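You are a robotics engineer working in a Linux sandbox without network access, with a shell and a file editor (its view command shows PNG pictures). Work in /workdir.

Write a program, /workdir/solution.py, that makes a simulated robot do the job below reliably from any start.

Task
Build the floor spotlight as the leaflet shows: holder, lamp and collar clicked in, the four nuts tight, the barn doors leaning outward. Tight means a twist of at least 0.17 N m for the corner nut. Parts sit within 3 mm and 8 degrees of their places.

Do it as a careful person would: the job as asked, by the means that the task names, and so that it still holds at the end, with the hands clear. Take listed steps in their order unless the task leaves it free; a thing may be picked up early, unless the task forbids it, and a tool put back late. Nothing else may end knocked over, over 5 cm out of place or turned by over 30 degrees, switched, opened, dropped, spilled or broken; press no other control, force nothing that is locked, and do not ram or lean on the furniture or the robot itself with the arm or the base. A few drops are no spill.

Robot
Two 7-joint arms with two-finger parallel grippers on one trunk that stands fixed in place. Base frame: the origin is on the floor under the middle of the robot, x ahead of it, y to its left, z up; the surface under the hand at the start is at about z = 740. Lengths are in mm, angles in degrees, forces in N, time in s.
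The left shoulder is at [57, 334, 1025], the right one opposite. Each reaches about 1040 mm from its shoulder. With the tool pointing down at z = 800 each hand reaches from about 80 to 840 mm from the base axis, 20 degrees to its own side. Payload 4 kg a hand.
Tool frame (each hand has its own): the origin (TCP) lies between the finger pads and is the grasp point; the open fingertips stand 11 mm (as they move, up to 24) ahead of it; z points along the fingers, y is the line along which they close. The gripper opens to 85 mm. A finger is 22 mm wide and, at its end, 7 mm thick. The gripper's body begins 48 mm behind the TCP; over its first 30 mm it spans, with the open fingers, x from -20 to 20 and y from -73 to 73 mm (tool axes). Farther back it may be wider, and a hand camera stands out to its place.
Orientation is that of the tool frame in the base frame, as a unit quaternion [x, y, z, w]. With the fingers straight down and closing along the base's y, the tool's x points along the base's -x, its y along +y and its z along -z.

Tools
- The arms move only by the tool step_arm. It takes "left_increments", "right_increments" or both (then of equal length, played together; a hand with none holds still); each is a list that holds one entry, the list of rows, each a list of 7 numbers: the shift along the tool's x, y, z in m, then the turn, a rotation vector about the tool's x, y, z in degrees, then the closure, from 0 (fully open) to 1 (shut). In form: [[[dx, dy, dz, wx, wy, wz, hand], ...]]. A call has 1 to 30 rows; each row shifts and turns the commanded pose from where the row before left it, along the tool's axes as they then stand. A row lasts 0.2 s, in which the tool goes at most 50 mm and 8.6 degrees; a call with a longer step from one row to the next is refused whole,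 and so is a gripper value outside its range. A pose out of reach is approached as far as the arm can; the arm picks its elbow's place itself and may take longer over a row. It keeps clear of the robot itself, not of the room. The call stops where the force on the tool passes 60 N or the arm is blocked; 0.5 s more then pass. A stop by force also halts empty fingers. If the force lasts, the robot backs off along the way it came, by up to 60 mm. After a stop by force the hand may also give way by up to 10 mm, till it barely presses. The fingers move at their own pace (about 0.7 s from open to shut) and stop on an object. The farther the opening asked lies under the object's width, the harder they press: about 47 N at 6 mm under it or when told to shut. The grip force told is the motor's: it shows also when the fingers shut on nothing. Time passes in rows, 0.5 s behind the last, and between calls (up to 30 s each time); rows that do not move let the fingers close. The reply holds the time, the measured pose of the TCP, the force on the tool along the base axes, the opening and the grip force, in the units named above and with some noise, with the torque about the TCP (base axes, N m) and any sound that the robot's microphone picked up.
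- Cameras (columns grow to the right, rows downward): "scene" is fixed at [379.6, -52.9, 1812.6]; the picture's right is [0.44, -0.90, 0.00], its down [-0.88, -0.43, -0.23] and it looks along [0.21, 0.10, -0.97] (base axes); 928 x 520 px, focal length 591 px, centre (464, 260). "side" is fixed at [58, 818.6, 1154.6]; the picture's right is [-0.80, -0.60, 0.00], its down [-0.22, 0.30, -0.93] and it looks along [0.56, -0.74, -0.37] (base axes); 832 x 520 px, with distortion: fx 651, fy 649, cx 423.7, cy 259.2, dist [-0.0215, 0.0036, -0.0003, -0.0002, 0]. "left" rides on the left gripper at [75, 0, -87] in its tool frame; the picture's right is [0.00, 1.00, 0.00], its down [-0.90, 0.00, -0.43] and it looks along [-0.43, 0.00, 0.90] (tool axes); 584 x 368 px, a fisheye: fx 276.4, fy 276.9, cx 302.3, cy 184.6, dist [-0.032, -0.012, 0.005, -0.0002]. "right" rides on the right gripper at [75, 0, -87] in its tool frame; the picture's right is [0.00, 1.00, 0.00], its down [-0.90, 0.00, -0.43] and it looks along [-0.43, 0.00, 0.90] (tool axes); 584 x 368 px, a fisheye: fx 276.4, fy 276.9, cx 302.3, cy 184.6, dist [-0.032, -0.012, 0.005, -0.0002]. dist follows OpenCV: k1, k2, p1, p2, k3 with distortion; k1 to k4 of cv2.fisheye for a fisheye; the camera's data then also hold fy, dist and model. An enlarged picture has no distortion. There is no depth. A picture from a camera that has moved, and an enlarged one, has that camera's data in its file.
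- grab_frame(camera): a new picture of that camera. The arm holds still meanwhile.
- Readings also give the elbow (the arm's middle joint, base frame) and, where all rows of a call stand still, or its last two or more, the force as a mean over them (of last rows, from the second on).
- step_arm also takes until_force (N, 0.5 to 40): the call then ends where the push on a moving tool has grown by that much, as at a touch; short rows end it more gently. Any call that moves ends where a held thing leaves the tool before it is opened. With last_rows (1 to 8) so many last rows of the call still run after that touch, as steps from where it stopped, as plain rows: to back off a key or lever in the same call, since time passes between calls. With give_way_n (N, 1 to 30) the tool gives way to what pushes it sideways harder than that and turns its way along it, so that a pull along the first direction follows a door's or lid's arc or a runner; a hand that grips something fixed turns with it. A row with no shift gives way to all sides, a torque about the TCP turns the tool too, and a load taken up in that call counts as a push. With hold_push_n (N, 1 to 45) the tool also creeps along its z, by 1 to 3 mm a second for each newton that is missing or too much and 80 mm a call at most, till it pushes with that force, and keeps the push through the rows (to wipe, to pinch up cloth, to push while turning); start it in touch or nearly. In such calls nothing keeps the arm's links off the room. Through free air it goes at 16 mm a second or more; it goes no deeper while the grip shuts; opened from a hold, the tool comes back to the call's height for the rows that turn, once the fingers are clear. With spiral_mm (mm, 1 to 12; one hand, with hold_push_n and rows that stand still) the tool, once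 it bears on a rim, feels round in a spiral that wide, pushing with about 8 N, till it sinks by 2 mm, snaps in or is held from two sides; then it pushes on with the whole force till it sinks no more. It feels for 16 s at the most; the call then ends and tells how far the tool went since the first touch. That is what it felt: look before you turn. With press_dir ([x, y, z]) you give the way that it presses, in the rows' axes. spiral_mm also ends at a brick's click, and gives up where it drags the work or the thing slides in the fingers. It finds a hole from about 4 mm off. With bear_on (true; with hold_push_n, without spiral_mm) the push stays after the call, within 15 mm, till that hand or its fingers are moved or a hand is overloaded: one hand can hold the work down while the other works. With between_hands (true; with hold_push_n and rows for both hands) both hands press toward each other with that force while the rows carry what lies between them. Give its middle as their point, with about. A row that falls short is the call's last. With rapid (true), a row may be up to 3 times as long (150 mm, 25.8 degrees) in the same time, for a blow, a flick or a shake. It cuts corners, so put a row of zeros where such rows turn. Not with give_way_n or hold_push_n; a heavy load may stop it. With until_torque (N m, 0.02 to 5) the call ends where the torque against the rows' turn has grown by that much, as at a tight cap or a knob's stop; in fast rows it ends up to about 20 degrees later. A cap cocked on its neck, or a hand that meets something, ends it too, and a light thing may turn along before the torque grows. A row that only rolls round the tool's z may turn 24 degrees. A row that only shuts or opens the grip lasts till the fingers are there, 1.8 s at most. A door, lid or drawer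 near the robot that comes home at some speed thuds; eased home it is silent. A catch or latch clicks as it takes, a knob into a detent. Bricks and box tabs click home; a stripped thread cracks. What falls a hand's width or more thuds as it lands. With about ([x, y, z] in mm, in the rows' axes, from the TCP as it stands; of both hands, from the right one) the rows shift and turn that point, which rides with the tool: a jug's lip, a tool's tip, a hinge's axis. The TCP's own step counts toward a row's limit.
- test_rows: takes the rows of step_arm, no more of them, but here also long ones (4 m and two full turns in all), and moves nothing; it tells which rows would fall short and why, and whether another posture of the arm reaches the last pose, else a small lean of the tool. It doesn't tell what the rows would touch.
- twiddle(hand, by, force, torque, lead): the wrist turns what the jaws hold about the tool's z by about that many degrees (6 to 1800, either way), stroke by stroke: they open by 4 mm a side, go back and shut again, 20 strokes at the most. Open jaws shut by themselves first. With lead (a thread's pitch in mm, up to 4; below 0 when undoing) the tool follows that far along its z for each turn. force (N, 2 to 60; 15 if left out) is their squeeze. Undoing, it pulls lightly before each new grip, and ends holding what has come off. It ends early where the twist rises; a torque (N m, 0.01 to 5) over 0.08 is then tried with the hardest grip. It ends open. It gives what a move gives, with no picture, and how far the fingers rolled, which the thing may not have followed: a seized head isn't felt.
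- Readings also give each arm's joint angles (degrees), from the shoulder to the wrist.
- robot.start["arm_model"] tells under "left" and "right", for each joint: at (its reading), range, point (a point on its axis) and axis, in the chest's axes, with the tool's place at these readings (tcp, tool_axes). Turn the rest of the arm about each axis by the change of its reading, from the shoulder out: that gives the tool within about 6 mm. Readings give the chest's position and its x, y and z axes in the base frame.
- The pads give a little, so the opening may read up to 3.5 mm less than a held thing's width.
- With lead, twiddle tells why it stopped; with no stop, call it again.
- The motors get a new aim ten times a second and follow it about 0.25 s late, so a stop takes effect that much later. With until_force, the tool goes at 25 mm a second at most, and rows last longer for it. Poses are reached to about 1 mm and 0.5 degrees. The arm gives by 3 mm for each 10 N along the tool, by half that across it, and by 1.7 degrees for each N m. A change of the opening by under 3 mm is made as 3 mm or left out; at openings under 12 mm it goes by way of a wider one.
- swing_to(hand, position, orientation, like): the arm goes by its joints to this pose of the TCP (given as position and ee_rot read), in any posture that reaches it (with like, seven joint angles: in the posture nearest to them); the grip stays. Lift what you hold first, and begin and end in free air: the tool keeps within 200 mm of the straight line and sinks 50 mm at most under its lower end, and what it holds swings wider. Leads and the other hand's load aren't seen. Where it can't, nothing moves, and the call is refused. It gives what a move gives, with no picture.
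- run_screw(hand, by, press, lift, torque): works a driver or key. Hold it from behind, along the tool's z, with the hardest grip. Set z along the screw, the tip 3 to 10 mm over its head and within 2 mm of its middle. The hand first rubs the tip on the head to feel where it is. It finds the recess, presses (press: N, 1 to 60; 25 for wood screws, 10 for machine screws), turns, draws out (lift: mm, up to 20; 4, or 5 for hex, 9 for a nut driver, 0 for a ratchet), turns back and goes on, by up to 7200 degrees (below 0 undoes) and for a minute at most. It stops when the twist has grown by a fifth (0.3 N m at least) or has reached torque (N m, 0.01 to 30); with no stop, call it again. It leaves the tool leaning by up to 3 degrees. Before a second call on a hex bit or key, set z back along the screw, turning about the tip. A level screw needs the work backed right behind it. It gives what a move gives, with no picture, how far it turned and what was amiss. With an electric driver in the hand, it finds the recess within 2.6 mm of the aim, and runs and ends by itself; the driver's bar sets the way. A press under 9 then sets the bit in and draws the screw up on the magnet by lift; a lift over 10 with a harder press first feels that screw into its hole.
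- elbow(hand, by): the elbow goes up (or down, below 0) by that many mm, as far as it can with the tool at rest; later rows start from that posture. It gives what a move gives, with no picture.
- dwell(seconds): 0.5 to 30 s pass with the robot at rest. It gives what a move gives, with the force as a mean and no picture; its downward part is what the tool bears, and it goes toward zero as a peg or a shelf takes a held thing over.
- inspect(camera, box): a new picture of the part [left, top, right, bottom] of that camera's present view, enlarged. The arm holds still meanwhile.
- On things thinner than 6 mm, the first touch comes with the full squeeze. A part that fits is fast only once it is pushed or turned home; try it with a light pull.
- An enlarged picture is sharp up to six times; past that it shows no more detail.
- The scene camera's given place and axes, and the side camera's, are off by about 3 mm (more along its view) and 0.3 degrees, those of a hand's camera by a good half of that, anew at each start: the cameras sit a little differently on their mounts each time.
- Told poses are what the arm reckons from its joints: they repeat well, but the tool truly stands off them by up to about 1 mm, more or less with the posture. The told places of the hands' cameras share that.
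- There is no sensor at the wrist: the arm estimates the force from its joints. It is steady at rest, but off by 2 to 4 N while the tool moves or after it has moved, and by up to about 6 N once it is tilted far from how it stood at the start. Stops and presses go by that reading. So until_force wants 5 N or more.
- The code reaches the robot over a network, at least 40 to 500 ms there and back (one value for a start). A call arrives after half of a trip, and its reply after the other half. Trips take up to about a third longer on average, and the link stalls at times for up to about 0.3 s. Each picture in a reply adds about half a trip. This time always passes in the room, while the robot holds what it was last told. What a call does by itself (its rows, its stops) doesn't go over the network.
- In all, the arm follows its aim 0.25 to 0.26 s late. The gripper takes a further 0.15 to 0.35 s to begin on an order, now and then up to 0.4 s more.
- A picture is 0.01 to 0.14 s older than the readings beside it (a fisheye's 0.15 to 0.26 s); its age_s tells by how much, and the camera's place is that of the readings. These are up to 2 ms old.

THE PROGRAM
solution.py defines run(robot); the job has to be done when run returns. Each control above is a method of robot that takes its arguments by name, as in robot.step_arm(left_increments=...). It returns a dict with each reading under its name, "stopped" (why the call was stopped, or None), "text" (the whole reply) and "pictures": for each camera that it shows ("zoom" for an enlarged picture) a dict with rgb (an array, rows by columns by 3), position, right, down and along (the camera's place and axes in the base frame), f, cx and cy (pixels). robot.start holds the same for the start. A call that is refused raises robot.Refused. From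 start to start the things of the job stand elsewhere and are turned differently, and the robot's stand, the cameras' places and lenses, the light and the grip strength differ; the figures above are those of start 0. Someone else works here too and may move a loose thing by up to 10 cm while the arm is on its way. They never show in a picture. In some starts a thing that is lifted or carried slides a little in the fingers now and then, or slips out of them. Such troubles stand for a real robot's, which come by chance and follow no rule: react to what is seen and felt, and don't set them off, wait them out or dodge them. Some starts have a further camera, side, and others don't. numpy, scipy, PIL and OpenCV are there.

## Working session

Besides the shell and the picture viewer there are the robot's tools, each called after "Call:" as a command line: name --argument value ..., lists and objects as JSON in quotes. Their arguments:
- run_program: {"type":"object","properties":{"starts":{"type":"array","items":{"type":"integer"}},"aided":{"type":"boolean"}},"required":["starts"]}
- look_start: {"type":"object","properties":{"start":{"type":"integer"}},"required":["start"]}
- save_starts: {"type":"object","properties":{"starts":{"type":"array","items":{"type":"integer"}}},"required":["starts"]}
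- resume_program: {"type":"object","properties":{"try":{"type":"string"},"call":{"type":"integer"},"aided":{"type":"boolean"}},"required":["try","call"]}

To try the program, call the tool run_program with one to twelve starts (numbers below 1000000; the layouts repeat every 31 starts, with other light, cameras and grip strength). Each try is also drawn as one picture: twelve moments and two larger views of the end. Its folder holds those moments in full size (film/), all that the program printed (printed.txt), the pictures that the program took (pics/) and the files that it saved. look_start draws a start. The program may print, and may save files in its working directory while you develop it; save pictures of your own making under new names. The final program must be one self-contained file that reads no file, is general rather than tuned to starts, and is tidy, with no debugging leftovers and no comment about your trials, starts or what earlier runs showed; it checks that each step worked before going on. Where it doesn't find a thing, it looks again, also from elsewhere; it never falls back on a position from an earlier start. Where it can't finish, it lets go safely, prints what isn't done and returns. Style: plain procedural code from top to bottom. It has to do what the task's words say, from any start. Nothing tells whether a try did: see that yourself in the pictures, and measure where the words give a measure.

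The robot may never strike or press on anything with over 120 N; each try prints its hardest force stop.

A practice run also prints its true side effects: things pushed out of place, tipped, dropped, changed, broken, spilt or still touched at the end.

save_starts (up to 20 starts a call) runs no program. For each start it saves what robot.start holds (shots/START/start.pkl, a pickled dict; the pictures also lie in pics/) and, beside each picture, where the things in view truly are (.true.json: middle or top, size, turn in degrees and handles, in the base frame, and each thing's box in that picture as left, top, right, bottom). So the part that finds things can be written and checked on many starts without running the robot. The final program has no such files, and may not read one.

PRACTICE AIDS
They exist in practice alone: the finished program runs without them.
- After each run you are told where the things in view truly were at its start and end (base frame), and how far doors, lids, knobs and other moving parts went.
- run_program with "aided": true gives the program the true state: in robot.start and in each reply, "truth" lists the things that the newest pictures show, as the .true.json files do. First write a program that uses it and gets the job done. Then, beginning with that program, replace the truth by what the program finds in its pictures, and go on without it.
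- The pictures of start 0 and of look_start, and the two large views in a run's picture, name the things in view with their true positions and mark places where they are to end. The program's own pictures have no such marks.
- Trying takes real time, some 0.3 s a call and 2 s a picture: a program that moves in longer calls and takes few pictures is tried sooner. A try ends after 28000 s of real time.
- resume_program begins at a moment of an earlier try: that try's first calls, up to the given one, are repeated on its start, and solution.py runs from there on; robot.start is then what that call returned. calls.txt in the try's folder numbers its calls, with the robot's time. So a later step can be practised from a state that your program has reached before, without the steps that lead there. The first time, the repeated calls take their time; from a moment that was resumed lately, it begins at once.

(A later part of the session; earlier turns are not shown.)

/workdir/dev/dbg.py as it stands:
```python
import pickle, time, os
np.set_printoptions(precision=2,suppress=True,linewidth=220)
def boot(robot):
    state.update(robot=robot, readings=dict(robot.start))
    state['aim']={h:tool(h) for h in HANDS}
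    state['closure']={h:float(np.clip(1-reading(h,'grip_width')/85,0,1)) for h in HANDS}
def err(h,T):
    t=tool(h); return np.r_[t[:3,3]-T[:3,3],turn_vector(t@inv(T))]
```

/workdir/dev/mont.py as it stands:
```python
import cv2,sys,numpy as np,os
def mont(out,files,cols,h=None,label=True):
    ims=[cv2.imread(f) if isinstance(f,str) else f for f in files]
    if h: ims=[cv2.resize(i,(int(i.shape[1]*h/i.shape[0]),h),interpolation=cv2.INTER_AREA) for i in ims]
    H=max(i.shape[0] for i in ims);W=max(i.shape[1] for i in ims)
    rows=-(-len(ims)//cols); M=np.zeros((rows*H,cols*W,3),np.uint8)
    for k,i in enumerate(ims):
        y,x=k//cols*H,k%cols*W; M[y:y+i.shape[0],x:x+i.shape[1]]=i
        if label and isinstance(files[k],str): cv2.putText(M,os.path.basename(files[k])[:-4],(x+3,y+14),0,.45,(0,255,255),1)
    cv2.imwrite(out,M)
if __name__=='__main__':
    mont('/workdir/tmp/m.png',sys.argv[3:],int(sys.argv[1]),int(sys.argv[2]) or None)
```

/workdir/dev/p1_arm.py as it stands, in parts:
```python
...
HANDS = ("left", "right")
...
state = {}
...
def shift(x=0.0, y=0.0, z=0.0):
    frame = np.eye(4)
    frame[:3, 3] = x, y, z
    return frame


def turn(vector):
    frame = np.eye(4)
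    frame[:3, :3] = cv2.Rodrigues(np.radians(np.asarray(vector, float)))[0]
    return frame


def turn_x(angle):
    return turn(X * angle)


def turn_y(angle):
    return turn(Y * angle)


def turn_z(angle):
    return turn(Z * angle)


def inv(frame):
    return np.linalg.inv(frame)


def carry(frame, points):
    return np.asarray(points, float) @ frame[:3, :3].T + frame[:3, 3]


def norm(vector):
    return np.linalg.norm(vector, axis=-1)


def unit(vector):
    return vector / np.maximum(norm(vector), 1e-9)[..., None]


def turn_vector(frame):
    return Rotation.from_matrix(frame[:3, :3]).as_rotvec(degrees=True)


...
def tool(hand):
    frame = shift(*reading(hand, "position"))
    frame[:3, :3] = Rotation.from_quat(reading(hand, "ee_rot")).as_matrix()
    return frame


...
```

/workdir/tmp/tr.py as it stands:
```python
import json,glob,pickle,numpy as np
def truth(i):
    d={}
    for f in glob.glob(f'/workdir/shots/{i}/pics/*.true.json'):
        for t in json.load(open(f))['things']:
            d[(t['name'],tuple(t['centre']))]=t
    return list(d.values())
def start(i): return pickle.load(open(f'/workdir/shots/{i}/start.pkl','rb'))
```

View /workdir/tmp/m.png

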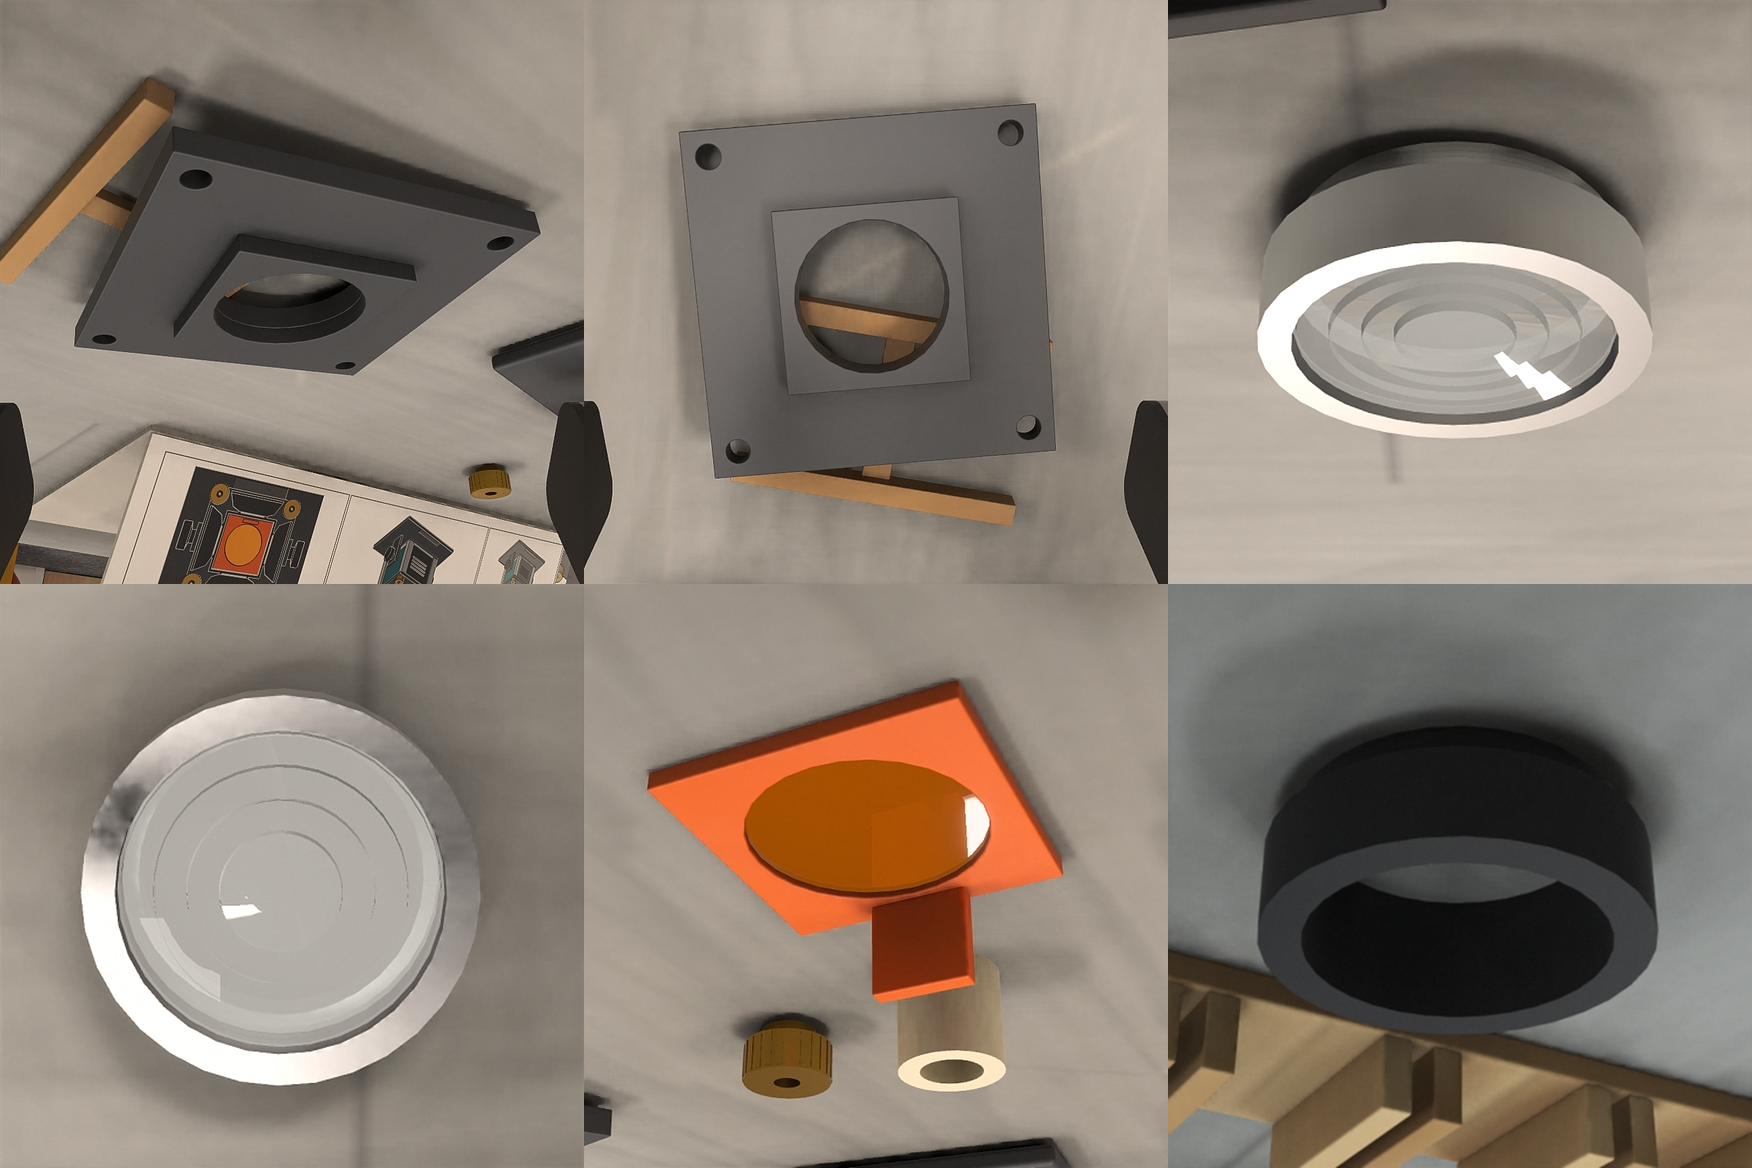

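```bash
cd /workdir; cat > dev/p2_mesh.py <<'EOF'


# ---------------------------------------------------------------- solids and their edges

def loft(rings, ends=True):
    """Faces of a solid whose cross-sections are the rings (anticlockwise, from the bottom up)."""
    faces = [np.array([low[index - 1], low[index], high[index], high[index - 1]])
             for low, high in zip(rings, rings[1:]) for index in range(len(low))]
    return faces + ([rings[0][::-1], rings[-1]] if ends else [])


def prism(outline, bottom, top):
    return loft([np.array([(x, y, z) for x, y in outline], float) for z in (bottom, top)])


def box(x0, x1, y0, y1, z0, z1):
    return prism([(x0, y0), (x1, y0), (x1, y1), (x0, y1)], z0, z1)


def lathe(profile, sides=32):
    """A turned solid from (radius, height) pairs; a profile that ends where it began gives a tube."""
    angles = (np.arange(sides) + 0.5) * 2 * np.pi / sides
    circle = np.c_[np.cos(angles), np.sin(angles), np.zeros(sides)] / (np.cos(np.pi / 4) if sides == 4 else 1)
    return loft([circle * radius + Z * height for radius, height in profile], profile[0] != profile[-1])


def moved(frame, faces):
    return [carry(frame, face) for face in faces]


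def round_about(faces, count=4):
    return [face for index in range(count) for face in moved(turn_z(360 * index / count), faces)]


def shape_of(faces, spacing=2.0):
    """Points along the edges of the faces, with the normals that meet there, and the faces as triangles."""
    normals = [unit(np.cross(face, np.roll(face, -1, 0)).sum(0)) for face in faces]
    open_edges, points = {}, []
    for face, normal in zip(faces, normals):
        for a, b in zip(face, np.roll(face, -1, 0)):
            key_a, key_b = tuple(a.round(3)), tuple(b.round(3))
            other = open_edges.pop((key_b, key_a), None)
            if other is None:
                open_edges[key_a, key_b] = normal
            elif other @ normal < 0.9999:
                count = int(norm(b - a) / spacing + 0.47) or 1
                points += [(a + (b - a) * (index + 0.5) / count, unit(b - a), normal, other) for index in range(count)]
    points = np.array(points)
    triangles = [((face[0], face[index], face[index + 1]), normal)
                 for face, normal in zip(faces, normals) for index in range(1, len(face) - 1)]
    return {"points": points[:, 0], "tangents": points[:, 1], "normals": points[:, 2:],
            "sharp": (points[:, 2] * points[:, 3]).sum(1) < 0.85,
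            "triangles": np.array([item[0] for item in triangles]), "facing": np.array([item[1] for item in triangles])}


def hidden(eye, points, shape):
    """Which points (in the shape's frame) the shape hides from the eye."""
    corners = (shape["triangles"] - eye).astype(np.float32)
    corners = corners[(corners[:, 0] * shape["facing"]).sum(1) < 0]
    if not len(corners) or not len(points):
        return np.zeros(len(points), bool)
    rays = (points - eye).astype(np.float32)
    planes = [np.cross(corners[:, index], corners[:, (index + 1) % 3]) for index in range(3)]
    sides = [rays @ plane.T for plane in planes]
    volume = (planes[0] * corners[:, 2]).sum(1)
    inside = (sides[0] <= 0) & (sides[1] <= 0) & (sides[2] <= 0)
    nearer = (sides[0] + sides[1] + sides[2]) * (1 - 0.4 / norm(rays))[:, None] < volume
    return (inside & nearer).any(1)


def visible_edges(shape, pose, picture, blockers=()):
    """Indices of the edge points that the picture can show."""
    eye = carry(inv(pose), picture["pose"][:3, 3])
    front = np.einsum("ijk,ik->ij", shape["normals"], eye - shape["points"]) > 0
    chosen = np.flatnonzero(np.where(shape["sharp"], front.any(1), front[:, 0] != front[:, 1]))
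    pixels = project(picture, carry(pose, shape["points"][chosen]))
    height, width = picture["image"].shape[:2]
    chosen = chosen[((pixels > 4) & (pixels < (width - 5, height - 5))).all(1)]
    lifted = shape["points"] + 0.06 * shape["normals"].sum(1)
    for other, other_pose in ((shape, pose), *blockers):
        into = inv(other_pose)
        chosen = chosen[~hidden(carry(into, picture["pose"][:3, 3]), carry(into @ pose, lifted[chosen]), other)]
    return chosen


# ---------------------------------------------------------------- fitting a shape to pictures

def camera_pose(data):
    frame = shift(*data["position"])
    frame[:3, :3] = Rotation.from_matrix(np.c_[data["right"], data["down"], data["along"]]).as_matrix()
    return frame


def as_picture(data, correction=np.eye(4)):
    return {"image": cv2.GaussianBlur(data["rgb"].astype(np.float32), (0, 0), 0.9), "f": data["f"],
            "centre": np.array([data["cx"], data["cy"]]) - 0.5, "pose": camera_pose(data) @ correction}


def project(picture, points):
    local = carry(inv(picture["pose"]), points)
    return picture["f"] * local[..., :2] / np.maximum(local[..., 2:], 1.0) + picture["centre"]


def sample(image, pixels):
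    flat = pixels.reshape(len(pixels), -1, 2).astype(np.float32)
    values = cv2.remap(image, flat, None, cv2.INTER_LINEAR, borderMode=cv2.BORDER_REPLICATE)
    return values.reshape(*pixels.shape[:-1], -1)


def measure_edges(picture, points, tangents, reach):
    """For each edge point: the offsets (mm) and strengths of the picture's edges beside it,
    and the direction in space along which the offsets count."""
    pixels = project(picture, points)
    along = project(picture, points + tangents * 0.1) - pixels
    rays = points - picture["pose"][:3, 3]
    sideways = unit(np.cross(rays, tangents))
    foreshortened = norm(np.cross(unit(rays), tangents)) < 0.25
    along = unit(along)
    across = along[:, ::-1] * (-1, 1)
    scale = ((project(picture, points + sideways * 0.1) - pixels) * across).sum(1) * 10
    steps = int(reach * np.median(np.abs(scale))) + 3
    offsets = np.arange(-steps, steps + 1)
    spots = pixels[:, None, None] + offsets[None, :, None, None] * across[:, None, None] \
        + np.array([-2.5, 0, 2.5])[None, None, :, None] * along[:, None, None]
    profile = sample(picture["image"], spots).mean(2)
    slope = norm(profile[:, 2:] - profile[:, :-2])
    before, here, after = slope[:, :-2], slope[:, 1:-1], slope[:, 2:]
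    contrast = (here - 1.5) / (profile[:, 2:-2].mean(2) + 25)
    strength = np.where((here > before) & (here >= after), np.clip(contrast, 0, None), 0)
    strength = strength ** 2 / (strength ** 2 + 0.07 ** 2) * ~foreshortened[:, None]
    place = offsets[2:-2] + 0.5 * (after - before) / np.maximum(2 * here - before - after, 1e-6)
    best = np.argsort(-strength, axis=1)[:, :5]
    found = np.take_along_axis(np.clip(place, -steps, steps), best, 1) / np.where(np.abs(scale) < 1e-3, 1, scale)[:, None]
    return found, np.take_along_axis(strength, best, 1), sideways


def nudged(pose, pivot, change):
    """The pose shifted by change[:3] and turned about the pivot by change[3:], in base axes."""
    return shift(*(pivot + change[:3])) @ turn(change[3:]) @ shift(*-pivot) @ pose


def fit(shape, pose, pictures, play, blockers=(), widths=(1.5, 0.7, 0.3), axes=np.eye(3), prior=None):
    """Moves the pose till the shape's edges lie on the pictures' edges.

    play: how far the pose is expected to lie off the prior, along and about the given axes (mm, degrees).
    Returns the pose and the share of the edges that were found."""
    prior = pose if prior is None else prior
    middle = shape["points"].mean(0)
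    basis = np.kron(np.eye(2), axes)
    stiffness = basis @ np.diag(1 / np.square(play)) @ basis.T
    score = 0.0
    for width in widths:
        pivot, parts = carry(pose, middle), []
        for picture in pictures:
            chosen = visible_edges(shape, pose, picture, blockers)
            if len(chosen) > 5:
                points = carry(pose, shape["points"][chosen])
                found, strength, sideways = measure_edges(picture, points, shape["tangents"][chosen] @ pose[:3, :3].T, 3 * width)
                grain = norm(points - picture["pose"][:3, 3]) / picture["f"]
                parts.append((found, strength, np.c_[sideways, np.radians(np.cross(points - pivot, sideways))], grain))
        if not parts:
            return pose, 0.0
        found, strength, jacobian, grain = (np.concatenate(column) for column in zip(*parts))
        strayed = np.r_[pivot - carry(prior, middle), turn_vector(pose @ inv(prior))]
        change = np.zeros(6)
        for spread in np.geomspace(width, width * 0.45, 6):
            spreads = np.hypot(spread, 0.5 * grain)[:, None]
            misses = found - (jacobian @ change)[:, None]
            likely = strength * np.exp(-0.5 * (misses / spreads) ** 2)
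            weights = likely / (likely.sum(1, keepdims=True) + 0.15) / (8 * spreads ** 2)
            normal = jacobian.T @ (jacobian * weights.sum(1, keepdims=True))
            change = np.linalg.solve(normal + stiffness, jacobian.T @ (weights * found).sum(1) - stiffness @ strayed)
        pose = nudged(pose, pivot, change)
        misses = (found - (jacobian @ change)[:, None]) / np.hypot(0.3, 0.8 * grain)[:, None]
        score = float((strength * np.exp(-0.5 * misses ** 2)).max(1).mean())
    return pose, score
EOF
cat > dev/meas.py <<'EOF'
exec(open('/workdir/dev/p1_arm.py').read()); exec(open('/workdir/dev/p2_mesh.py').read()); exec(open('/workdir/dev/dbg.py').read())
import sys; sys.path.insert(0,'/workdir/dev'); sys.path.insert(0,'/workdir/tmp')
from mont import mont
def overlay(shape,pose,pic,blockers=(),im=None,col=(0,255,0),k=1):
    if im is None: im=cv2.resize((255*(np.clip(pic['image'][...,::-1],0,255)/255)**.7).astype(np.uint8),None,fx=k,fy=k,interpolation=cv2.INTER_CUBIC).copy()
    c=visible_edges(shape,pose,pic,blockers)
    for u in project(pic,carry(pose,shape['points'][c])): cv2.circle(im,tuple(int(v) for v in ((u+.5)*k-.5)*16),14,col,-1,cv2.LINE_AA,4)
    return im
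def bundle(make,P,free,pose,pics,play=(5,5,5,3,3,10),camfree=False,widths=(2,1.2,.7,.4,.3,.25),sp=2.0,jit=0.4):
    """refine dims; each picture gets its own small position offset (arm error)"""
    P=dict(P); n=len(pics); base=[p['pose'].copy() for p in pics]; C=np.zeros(6); off=np.zeros((n,3)); p0=pose.copy()
    for w in widths:
        sh=shape_of(make(P),sp); D=[]
        for k in free:
            d=None
            for e in (.004,-.004):
                s2=shape_of(make({**P,k:P[k]+e}),sp)
                if len(s2['points'])==len(sh['points']): d=(s2['points']-sh['points'])/e; break
            if d is None or np.abs(d).max()>20: d=np.zeros_like(sh['points'])
            D.append(d)
        piv=pose[:3,3].copy(); F=[];S=[];J=[]
        for i,p in enumerate(pics):
            p['pose']=shift(*off[i])@base[i]@shift(*C[:3])@turn(C[3:])
            c=visible_edges(sh,pose,p); pts=carry(pose,sh['points'][c])
            f,s,sd=measure_edges(p,pts,sh['tangents'][c]@pose[:3,:3].T,3*w)
            R=p['pose'][:3,:3]; jo=np.zeros((len(c),3*n)); jo[:,3*i:3*i+3]=-sd
            J.append(np.c_[sd,np.radians(np.cross(pts-piv,sd)),-sd@R,-np.radians(np.cross(pts-p['pose'][:3,3],sd))@R,jo,np.array([((d[c]@pose[:3,:3].T)*sd).sum(1) for d in D]).reshape(len(D),len(c)).T]);F.append(f);S.append(s)
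        J=np.vstack(J);F=np.vstack(F);S=np.vstack(S); x=np.zeros(J.shape[1])
        K=1/np.r_[play,([2]*3+[.25]*3 if camfree else [1e-4]*6),[jit]*3*n,[2.]*len(free)]**2
        st=np.r_[pose[:3,3]-p0[:3,3],turn_vector(pose@inv(p0)),C,off.ravel(),np.zeros(len(free))]
        for s in np.geomspace(w,w*.5,6):
            m=F-(J@x)[:,None]; l=S*np.exp(-.5*(m/s)**2); W=l/(l.sum(1,keepdims=True)+.15)/(4*s*s)
            H=J.T@(J*W.sum(1,keepdims=True))+np.diag(K); x=np.linalg.solve(H,J.T@(W*F).sum(1)-K*st)
        pose=nudged(pose,piv,x[:6]); C+=x[6:12]; off+=x[12:12+3*n].reshape(n,3)
        for k,v in zip(free,x[12+3*n:]): P[k]+=v
    sd=np.sqrt(np.diag(np.linalg.inv(H)))
    for i,p in enumerate(pics): p['pose']=shift(*off[i])@base[i]@shift(*C[:3])@turn(C[3:])
    print(' '.join('%s=%.2f(%.2f)'%(k,P[k],s) for k,s in zip(free,sd[12+3*n:])))
    print('  pose',pose[:3,3],turn_vector(pose),'cam',C,sd[6:12] if camfree else '','off rms',off.std(0),'score %.2f'%l.max(1).mean())
    return P,pose,shape_of(make(P),sp),C
G0=pickle.load(open('/workdir/tmp/geo0.pkl','rb')); G1=pickle.load(open('/workdir/runs/007_start11/geo.pkl','rb'))
def pics_of(G,names,corr=np.eye(4)): return [as_picture(x['pic'],corr) for x in G if x['name'] in names]
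def chassis(p):
    a,b,c,d=p['pi'],p['s0'],p['s1'],p['po']; e=p['sd']
    post=prism([(a,a),(b,a),(b,e),(c,e),(c,a),(d,a),(d,d),(a,d),(a,c),(e+.02,c),(e+.02,b+.02),(a,b+.02)],p['fz'],p['pz'])
    stud=moved(shift(p['st'],p['st']),lathe([(p['sr'],p['pz']),(p['sr'],p['sz']-1.5),(p['sr2'],p['sz'])],16))
    return box(-p['bx'],p['bx'],-p['by'],p['by'],0,p['bz'])+box(-d,d,-d,d,p['fz']-p['ft'],p['fz'])+round_about(post+stud)+lathe([(p['gr'],p['fz']),(p['gr'],p['gz']-1.2),(p['gr2'],p['gz'])],24)
EOF
cat > tmp/m1.py <<'EOF'
exec(open('/workdir/dev/meas.py').read())
P=dict(pi=36,s0=41,s1=45,po=51,sd=41,fz=32,pz=112,st=46.5,sr=3,sr2=2,sz=132,bx=85,by=70,bz=6,ft=4,gr=4.5,gr2=3.5,gz=38)
pics=pics_of(G0,['chassis','post'])
pose=shift(624,108,740)@turn_z(-72)
sh=shape_of(chassis(P),3)
mont('/workdir/tmp/m.png',[overlay(sh,pose,pics[i]) for i in (0,4,6)],3)
EOF
python3 tmp/m1.py; python3 -c "
import sys; sys.path.insert(0,'tmp')
from tr import *
print({(c,p.get('model'),p['rgb'].shape) for i in list(range(32))+[36,67] for c,p in start(i)['pictures'].items()})"
```

```text
{('scene', None, (520, 928, 3)), ('side', 'radial', (520, 832, 3)), ('right', 'fisheye', (368, 584, 3)), ('left', 'fisheye', (368, 584, 3))}
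```

View /workdir/tmp/m.png

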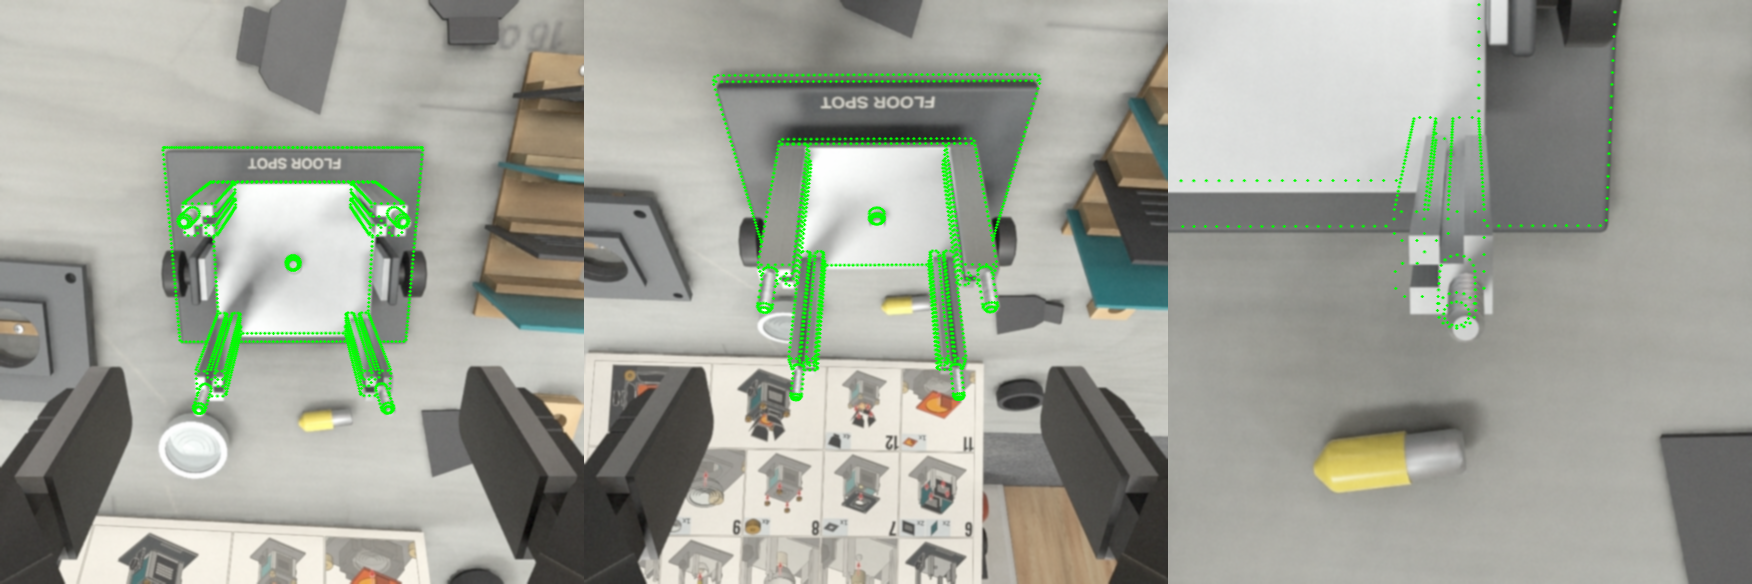

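```bash
cd /workdir; cat > tmp/m1.py <<'EOF'
exec(open('/workdir/dev/meas.py').read())
P=dict(pi=37.5,s0=42.5,s1=46.5,po=51,sd=42.5,fz=34,pz=114,st=46.5,sr=3,sr2=2,sz=132,bx=85,by=70,bz=6,ft=4,gr=4.5,gr2=3.5,gz=40)
pics=pics_of(G0,['chassis','post'])
pose=shift(624,108,740)@turn_z(-72)
P,pose,sh,C=bundle(chassis,P,['po','fz','pz','st'],pose,pics,play=(.4,.4,.01,.01,.01,.5),camfree=True,widths=(2.5,2,1.5,1,.7),sp=3.1)
P,pose,sh,C2=bundle(chassis,P,[k for k in P if k not in('bx','by','sz')],pose,pics,play=(.4,.4,.01,.01,.01,.5),camfree=True,widths=(1,.7,.5,.4,.3,.25,.2),sp=3.1)
print(C+C2)
pickle.dump(C+C2,open('/workdir/tmp/c0left.pkl','wb'))
s=__import__('tr').start(0); boot_=state.update(readings=s)
for h in HANDS: print(inv(tool(h))@camera_pose(s['pictures'][h]))
mont('/workdir/tmp/m.png',[overlay(sh,pose,pics[i]) for i in (3,9,6)],3)
EOF
python3 tmp/m1.py
```

```text
po=51.48(0.02) fz=33.40(0.08) pz=113.75(0.08) st=47.00(0.03)
  pose [624.05 108.77 740.  ] [ -0.     0.   -72.21] cam [ 0.39 -0.01 -0.65  0.23 -0.13  0.12] [0.19 0.17 0.17 0.02 0.03 0.05] off rms [0.31 0.32 0.25] score 0.53
pi=38.09(0.01) s0=43.11(0.01) s1=47.14(0.01) po=52.05(0.01) sd=42.90(0.03) fz=33.51(0.04) pz=113.96(0.03) st=47.53(0.01) sr=2.95(0.01) sr2=1.85(0.02) bz=8.02(0.04) ft=3.48(0.05) gr=5.33(0.03) gr2=3.39(0.02) gz=39.51(0.07)
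  pose [623.99 108.53 740.  ] [  0.02   0.02 -72.29] cam [ 0.28 -1.23 -2.19 -0.34 -0.06  0.08] [0.15 0.14 0.14 0.01 0.01 0.02] off rms [0.37 0.31 0.33] score 0.37
[ 0.67 -1.23 -2.84 -0.11 -0.19  0.2 ]
[[ -0.    -0.9   -0.43  73.8 ]
 [  1.    -0.     0.    -0.23]
 [ -0.    -0.43   0.9  -86.7 ]
 [  0.     0.     0.     1.  ]]
[[ -0.    -0.9   -0.43  74.9 ]
 [  1.    -0.     0.    -1.23]
 [ -0.    -0.43   0.9  -87.4 ]
 [  0.     0.     0.     1.  ]]
```

View /workdir/tmp/m.png

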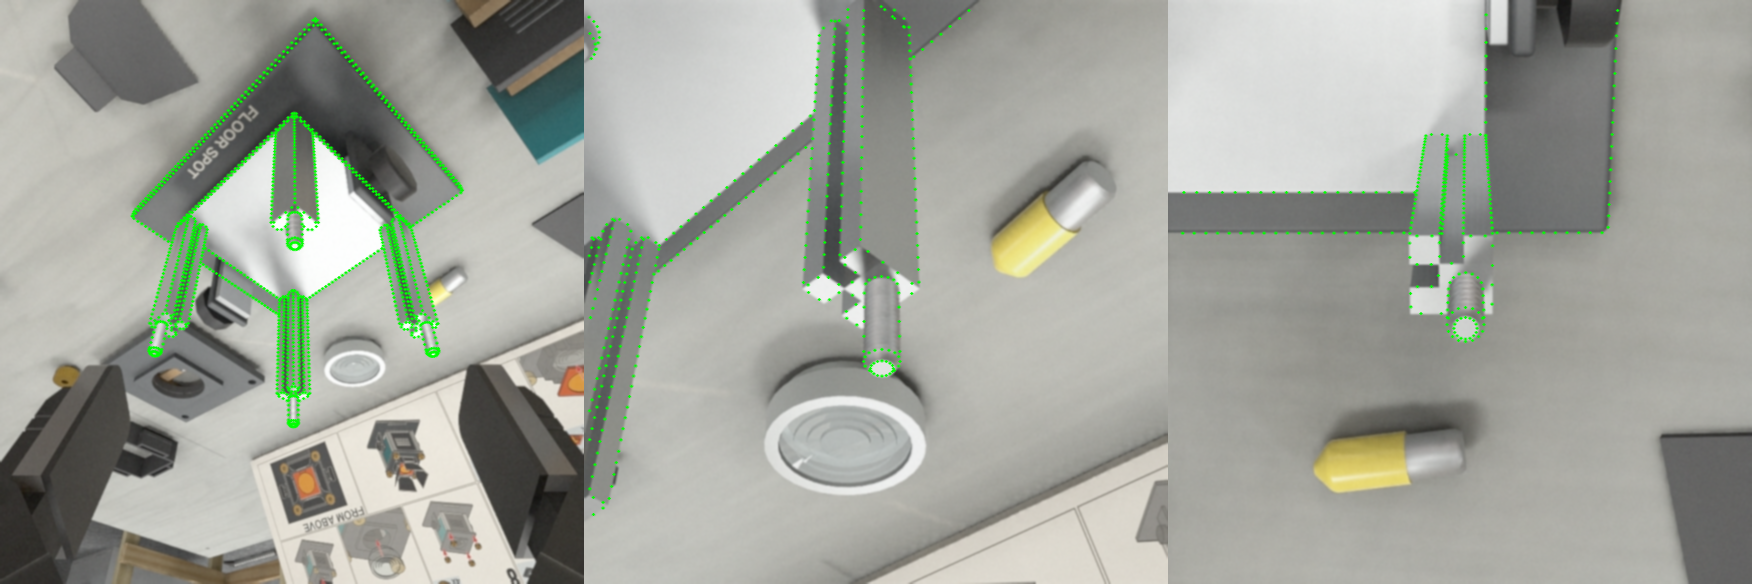

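```bash
cd /workdir
cat > tmp/m2.py <<'EOF'
exec(open('/workdir/dev/meas.py').read())
c=pickle.load(open('/workdir/tmp/c0left.pkl','rb')); CL=shift(*c[:3])@turn(c[3:])
import json
def side(n):
    d=json.load(open(f'/workdir/runs/006_start0/pics/{n}_zoom.json')); d['rgb']=cv2.imread(f'/workdir/runs/006_start0/pics/{n}_zoom.png')[...,::-1]; return as_picture(d)
ims=[]
def leaf(p):
    t=p['t']/2; w=p['tw']
    up=turn_x(90)
    blade=moved(turn_x(-p['ang'])@up,prism([(-p['w0'],p['h0']),(p['w0'],p['h0']),(p['w1'],p['h1']),(p['w2'],p['h2']),(-p['w2'],p['h2']),(-p['w1'],p['h1'])],-t,t))
    r=lambda a,b,z:np.array([(-a,-b,z),(a,-b,z),(a,b,z),(-a,b,z)])
    tt=p['tt']/2
    return blade+moved(shift(y=p['ty']),loft([r(w-p['ch'],tt-p['ch2'],-p['tl']),r(w,tt,-p['tl']+p['ch3']),r(w,tt,0.5)]))
P=dict(t=2.5,tw=15,ang=24,w0=18,h0=0.01,w1=27,h1=9,w2=34,h2=41,tt=4,tl=16,ch=1,ch2=1,ch3=1,ty=0.01)
pics=pics_of(G0,['leaf'],CL)
pose=shift(493,487,741.25)@turn_z(9-90)@turn_x(90+24)@shift(0,-8,-10)
pose=shift(493,487,741.25)@turn_z(99)@shift(0,12,0)@turn_x(114)
sh=shape_of(leaf(P))
print('leaf init');
for a in (99,-81):
    T=shift(493,487,741.25)@turn_z(a)@shift(0,12,0)@turn_x(114); T,s=fit(sh,T,pics,[5,5,.1,.1,.1,5],widths=(4,3,2,1,.5)); print(a,s)
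    if a==99 or s>best: best,pose=s,T
P,pose,sh,_=bundle(leaf,P,[k for k in P if k not in('h0','ty','w2')],pose,pics,play=(3,3,.3,1,1,3),widths=(1.5,1,.7,.5,.4,.3,.25,.2))
ims+=[overlay(sh,pose,pics[2],k=2)[300:884,300:884],overlay(sh,pose,pics[3],k=2)[300:884,300:884]]
s=side(299); T,sc=fit(sh,pose,[s],[5,5,5,.1,.1,.3],widths=(4,3,2,1,.5)); print(sc); ims.append(overlay(sh,T,s)[:,100:684])
def refl(p): return lathe([(p['ri0'],0),(p['ro0'],0),(p['ro1'],p['z1']),(28,p['z2']),(28,30),(p['ri2'],30),(p['ri1'],p['z3']),(p['ri0'],p['z4']),(p['ri0'],0)])
P=dict(ri0=12.5,ro0=16,ro1=22.5,z1=11,z2=24,ri2=25,ri1=22,z3=18,z4=5)
pics=pics_of(G0,['reflector'],CL)
P,pose,sh,_=bundle(refl,P,['ri0','ri2'],shift(621,503,740),pics,play=(3,3,.3,.01,.01,.01))
s=side(298); T,sc=fit(sh,pose,[s],[5,5,5,.1,.1,.3],widths=(4,3,2,1,.5)); print(sc); ims+=[overlay(sh,pose,pics[1],k=2)[300:884,300:884],overlay(sh,T,s)[:,:584]]
def holder(p): return lathe([(p['r'],0),(p['r'],p['h']),(p['ri'],p['h']),(p['ri'],p['z'])])
P=dict(r=12,h=24,ri=6.5,z=10); pics=pics_of(G0,['holder'],CL)
P,pose,sh,_=bundle(holder,P,['r','h','ri','z'],shift(421,254,740),pics,play=(3,3,.01,.01,.01,.01))
ims+=[overlay(sh,pose,pics[1],k=2)[300:884,300:884]]
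mont('/workdir/tmp/m.png',ims,3)
EOF
python3 tmp/m2.py
```

```text
leaf init
99 0.2545857376713653
-81 0.2595654259580926
t=0.08(0.14) tw=14.47(0.11) ang=23.93(0.89) w0=16.29(0.22) w1=26.47(0.09) h1=7.83(0.21) h2=45.33(0.12) tt=-0.36(0.38) tl=13.55(0.17) ch=5.71(0.61) ch2=0.37(0.47) ch3=2.31(0.33)
  pose [510.15 485.58 741.48] [ 84.2  -89.02 -57.33] cam [ 0. -0.  0.  0.  0.  0.]  off rms [0.27 0.05 0.17] score 0.23
0.3297278958708136
ri0=12.79(0.03) ri2=25.43(0.02)
  pose [621.43 503.86 740.27] [ 0. -0.  0.] cam [0. 0. 0. 0. 0. 0.]  off rms [0.08 0.13 0.03] score 0.61
0.5200156196586622
r=12.05(0.02) h=23.96(0.14) ri=7.13(0.02) z=13.06(0.19)
  pose [421.38 254.45 740.  ] [ 0.  0. -0.] cam [-0. -0. -0.  0.  0.  0.]  off rms [0.1  0.2  0.08] score 0.76
```

View /workdir/tmp/m.png

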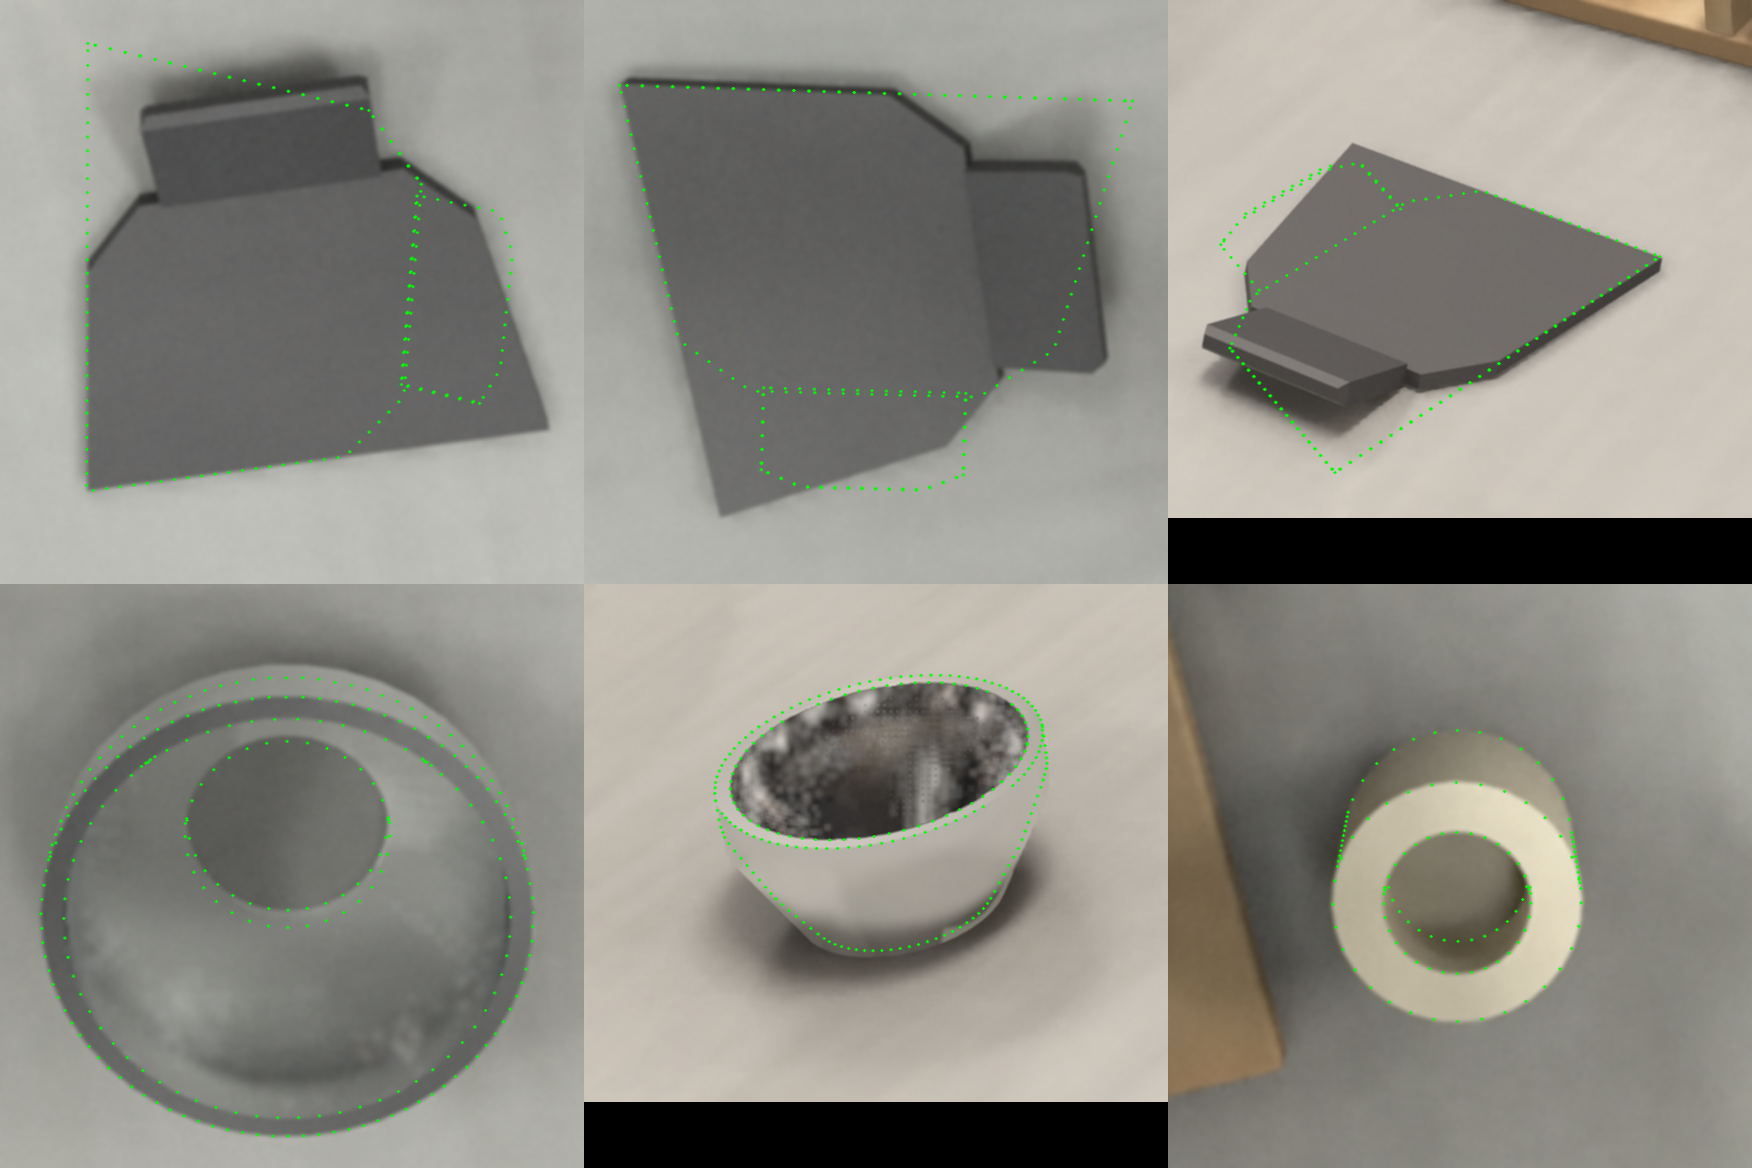

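```bash
cd /workdir; cat > tmp/m2.py <<'EOF'
exec(open('/workdir/dev/meas.py').read())
c=pickle.load(open('/workdir/tmp/c0left.pkl','rb')); CL=shift(*c[:3])@turn(c[3:])
import json
def side(n):
    d=json.load(open(f'/workdir/runs/006_start0/pics/{n}_zoom.json')); d['rgb']=cv2.imread(f'/workdir/runs/006_start0/pics/{n}_zoom.png')[...,::-1]; return as_picture(d)
ims=[]
def leaf(p):
    t=p['t']/2; w=p['tw']
    up=turn_x(90)
    blade=moved(turn_x(-p['ang'])@up,prism([(-p['w0'],p['h0']),(p['w0'],p['h0']),(p['w1'],p['h1']),(p['w2'],p['h2']),(-p['w2'],p['h2']),(-p['w1'],p['h1'])],-t,t))
    r=lambda a,b,z:np.array([(-a,-b,z),(a,-b,z),(a,b,z),(-a,b,z)])
    tt=p['tt']/2
    return blade+moved(shift(y=p['ty']),loft([r(w-p['ch'],tt-p['ch'],-p['tl']),r(w,tt,-p['tl']+p['ch3']),r(w,tt,0.5)]))
P=dict(t=2.5,tw=15,ang=24,w0=18,h0=0.01,w1=27,h1=9,w2=34,h2=41,tt=4,tl=16,ch=1,ch3=1.3,ty=0.01)
pics=pics_of(G0,['leaf'],CL)
sh=shape_of(leaf(P)); best=0
for a in (9,-171):
    T=shift(493,487,741.25)@turn_z(a)@shift(0,-12,0)@turn_x(-66); T,s=fit(sh,T,pics,[5,5,.1,.1,.1,5],widths=(4,3,2,1,.5)); print(a,s)
    if s>best: best,pose=s,T
P,pose,sh,_=bundle(leaf,P,[k for k in P if k not in('h0','ty')],pose,pics,play=(3,3,.3,1,1,3),widths=(1,.7,.5,.4,.3,.25,.2))
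s=side(299); T,sc=fit(sh,pose,[s],[5,5,5,.1,.1,.3],widths=(4,3,2,1,.5)); s['pose']=pose@inv(T)@s['pose']; print(sc)
P,pose,sh,_=bundle(leaf,P,[k for k in P if k not in('h0',)],pose,pics+[s],play=(3,3,.3,1,1,3),widths=(.5,.4,.3,.25,.2))
print(pose)
ims+=[overlay(sh,pose,pics[2],k=2)[300:884,300:884],overlay(sh,pose,s)[:,100:684]]
def lamp(p): return lathe([(p['rb']-1,0),(p['rb'],1),(p['rb'],p['zb']),(p['r'],p['zb']),(p['r'],p['zc']),(p['rt'],p['h'])],24)
P=dict(rb=6.5,zb=17,r=7.5,zc=37,rt=2.5,h=43)
pics=pics_of(G0,['post'],CL); pics=[pics[0],pics[3],pics[1]]; sh=shape_of(lamp(P)); best=0
for a in (113,-67):
    T=shift(747,174,747.5)@turn_z(a)@turn_y(90)@shift(z=-21.5); T,s=fit(sh,T,pics,[5,5,.1,.1,.1,5],widths=(3,2,1,.5)); print(a,s)
    if s>best: best,pose=s,T
P,pose,sh,_=bundle(lamp,P,['rb','zb','r','zc','rt','h'],pose,pics,play=(3,3,.3,1,1,3),widths=(1,.7,.5,.4,.3))
ims+=[overlay(sh,pose,pics[0],k=2)[584:,200:784]]
def mount(p):
    hole=lathe([(p['hr'],p['t']),(p['hr'],0),(p['hr']+.3,0.3),(p['hr']+.3,p['t']-.3),(p['hr'],p['t'])][::-1],16)
    tube=lambda r,z0,z1,n: lathe([(r,z0),(r+.5,z0+.6),(r+.5,z1-.6),(r,z1),(r,z0)],n)
    return box(-56,56,-56,56,0,p['t'])+box(-p['b'],p['b'],-p['b'],p['b'],p['t'],p['h'])+round_about(moved(shift(p['hx'],p['hx']),lathe([(p['hr'],p['t']-.01),(p['hr'],p['t']+.01)],16)))+lathe([(p['r'],p['h']-.01),(p['r'],p['h']+.01)])
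P=dict(t=7,h=14,b=28,hx=47.5,hr=3.8,r=23); pics=pics_of(G1,['mount']); sh=shape_of(mount(P),3); best=0
for a in range(0,360,45):
    T=shift(640,-251,754)@turn_z(a)@turn_x(6)@turn_z(105-a)@shift(z=-7); T,s=fit(sh,T,pics,[5,5,3,3,3,3],widths=(3,2,1,.5))
    if s>best: best,pose=s,T
P,pose,sh,CR=bundle(mount,P,list(P),pose,pics,play=(1,1,1,1,1,3),camfree=True,sp=3.1,widths=(1.5,1,.7,.5,.4,.3,.25))
ims+=[overlay(sh,pose,pics[0])]; CR=shift(*CR[:3])@turn(CR[3:])
def lens(p): return lathe([(p['rs']-1,0),(p['rs'],1),(p['rs'],p['zs']),(27,p['zs']),(27,p['h']),(p['ri'],p['h']),(p['ri'],p['h']-2)])
P=dict(rs=22.5,zs=6,h=18.5,ri=22); pics=pics_of(G1,['lens'],CR)
P,pose,sh,_=bundle(lens,P,list(P),shift(727,-387,740),pics,play=(3,3,.3,.01,.01,.01),camfree=True); ims+=[overlay(sh,pose,pics[0])]
def filt(p): return box(-p['a'],p['a'],-p['a'],p['a'],0,p['t'])+box(-p['w'],p['w'],p['y0'],p['y1'],p['t'],p['h'])+lathe([(p['r'],p['t']-.01),(p['r'],p['t']+.01)])
P=dict(a=29,t=4,w=11,y0=-27,y1=-23,h=24,r=22); pics=pics_of(G1,['filter'],CR); sh=shape_of(filt(P)); best=0
for a in range(0,360,90):
    T=shift(434,-300,740)@turn_z(175+a); T,s=fit(sh,T,pics,[5,5,.3,.1,.1,3],widths=(3,2,1,.5)); print(a,s)
    if s>best: best,pose=s,T
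P,pose,sh,_=bundle(filt,P,list(P),pose,pics,play=(3,3,.3,.01,.01,2),camfree=True); ims+=[overlay(sh,pose,pics[0])]
def ring(p): return lathe([(p['ri'],0),(p['rs']-1,0),(p['rs'],1),(p['rs'],p['zs']),(28,p['zs']),(28,p['h']),(p['ri'],p['h']),(p['ri'],0)])
P=dict(rs=25,zs=5,h=20,ri=22); pics=pics_of(G1,['ring'])
P,pose,sh,_=bundle(ring,P,list(P),shift(449,284,740),pics,play=(1,1,.3,.01,.01,.01),camfree=True,widths=(3,2,1.5,1,.7,.5,.3))
mont('/workdir/tmp/m.png',ims,3,420)
EOF
python3 tmp/m2.py
```

```text
9 0.09416695716088422
-171 0.39022024148275236
t=-0.00(0.06) tw=15.07(0.04) ang=24.39(0.59) w0=18.33(0.10) w1=27.26(0.05) h1=8.68(0.12) w2=34.34(0.05) h2=43.69(0.07) tt=1.32(0.18) tl=16.77(0.11) ch=-1.60(0.13) ch3=-0.73(0.10)
  pose [490.57 501.98 741.74] [  -7.36   95.36 -143.98] cam [ 0. -0. -0.  0. -0. -0.]  off rms [0.38 0.4  0.32] score 0.64
0.6336291438502389
t=-0.00(2.00) tw=15.04(0.04) ang=23.27(2.00) w0=18.30(0.08) w1=27.23(0.04) h1=8.70(2.00) w2=34.29(0.04) h2=43.68(2.00) tt=1.56(0.20) tl=16.06(0.08) ch=-1.81(0.11) ch3=-1.29(0.09) ty=0.11(0.11)
  pose [490.6  502.   741.78] [  -7.47   96.59 -143.23] cam [ 0.  0.  0.  0. -0.  0.]  off rms [0.04 0.05 0.16] score 0.64
[[ -0.99   0.05   0.14 490.6 ]
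 [ -0.15  -0.37  -0.92 502.  ]
 [  0.    -0.93   0.37 741.78]
 [  0.     0.     0.     1.  ]]
113 0.28831156965938814
-67 0.5463784452743073
numpy/_core/fromnumeric.py:3860: RuntimeWarning: Mean of empty slice.
  return _methods._mean(a, axis=axis, dtype=dtype,
numpy/_core/_methods.py:144: RuntimeWarning: invalid value encountered in scalar divide
  ret = ret.dtype.type(ret / rcount)
Traceback (most recent call last):
  File "/workdir/tmp/m2.py", line 31, in <module>
    P,pose,sh,_=bundle(lamp,P,['rb','zb','r','zc','rt','h'],pose,pics,play=(3,3,.3,1,1,3),widths=(1,.7,.5,.4,.3))
                ~~~~~~^^^^^^^^^^^^^^^^^^^^^^^^^^^^^^^^^^^^^^^^^^^^^^^^^^^^^^^^^^^^^^^^^^^^^^^^^^^^^^^^^^^^^^^^^^^
  File "<string>", line 25, in bundle
  File "<string>", line 121, in measure_edges
ValueError: cannot convert float NaN to integer
```

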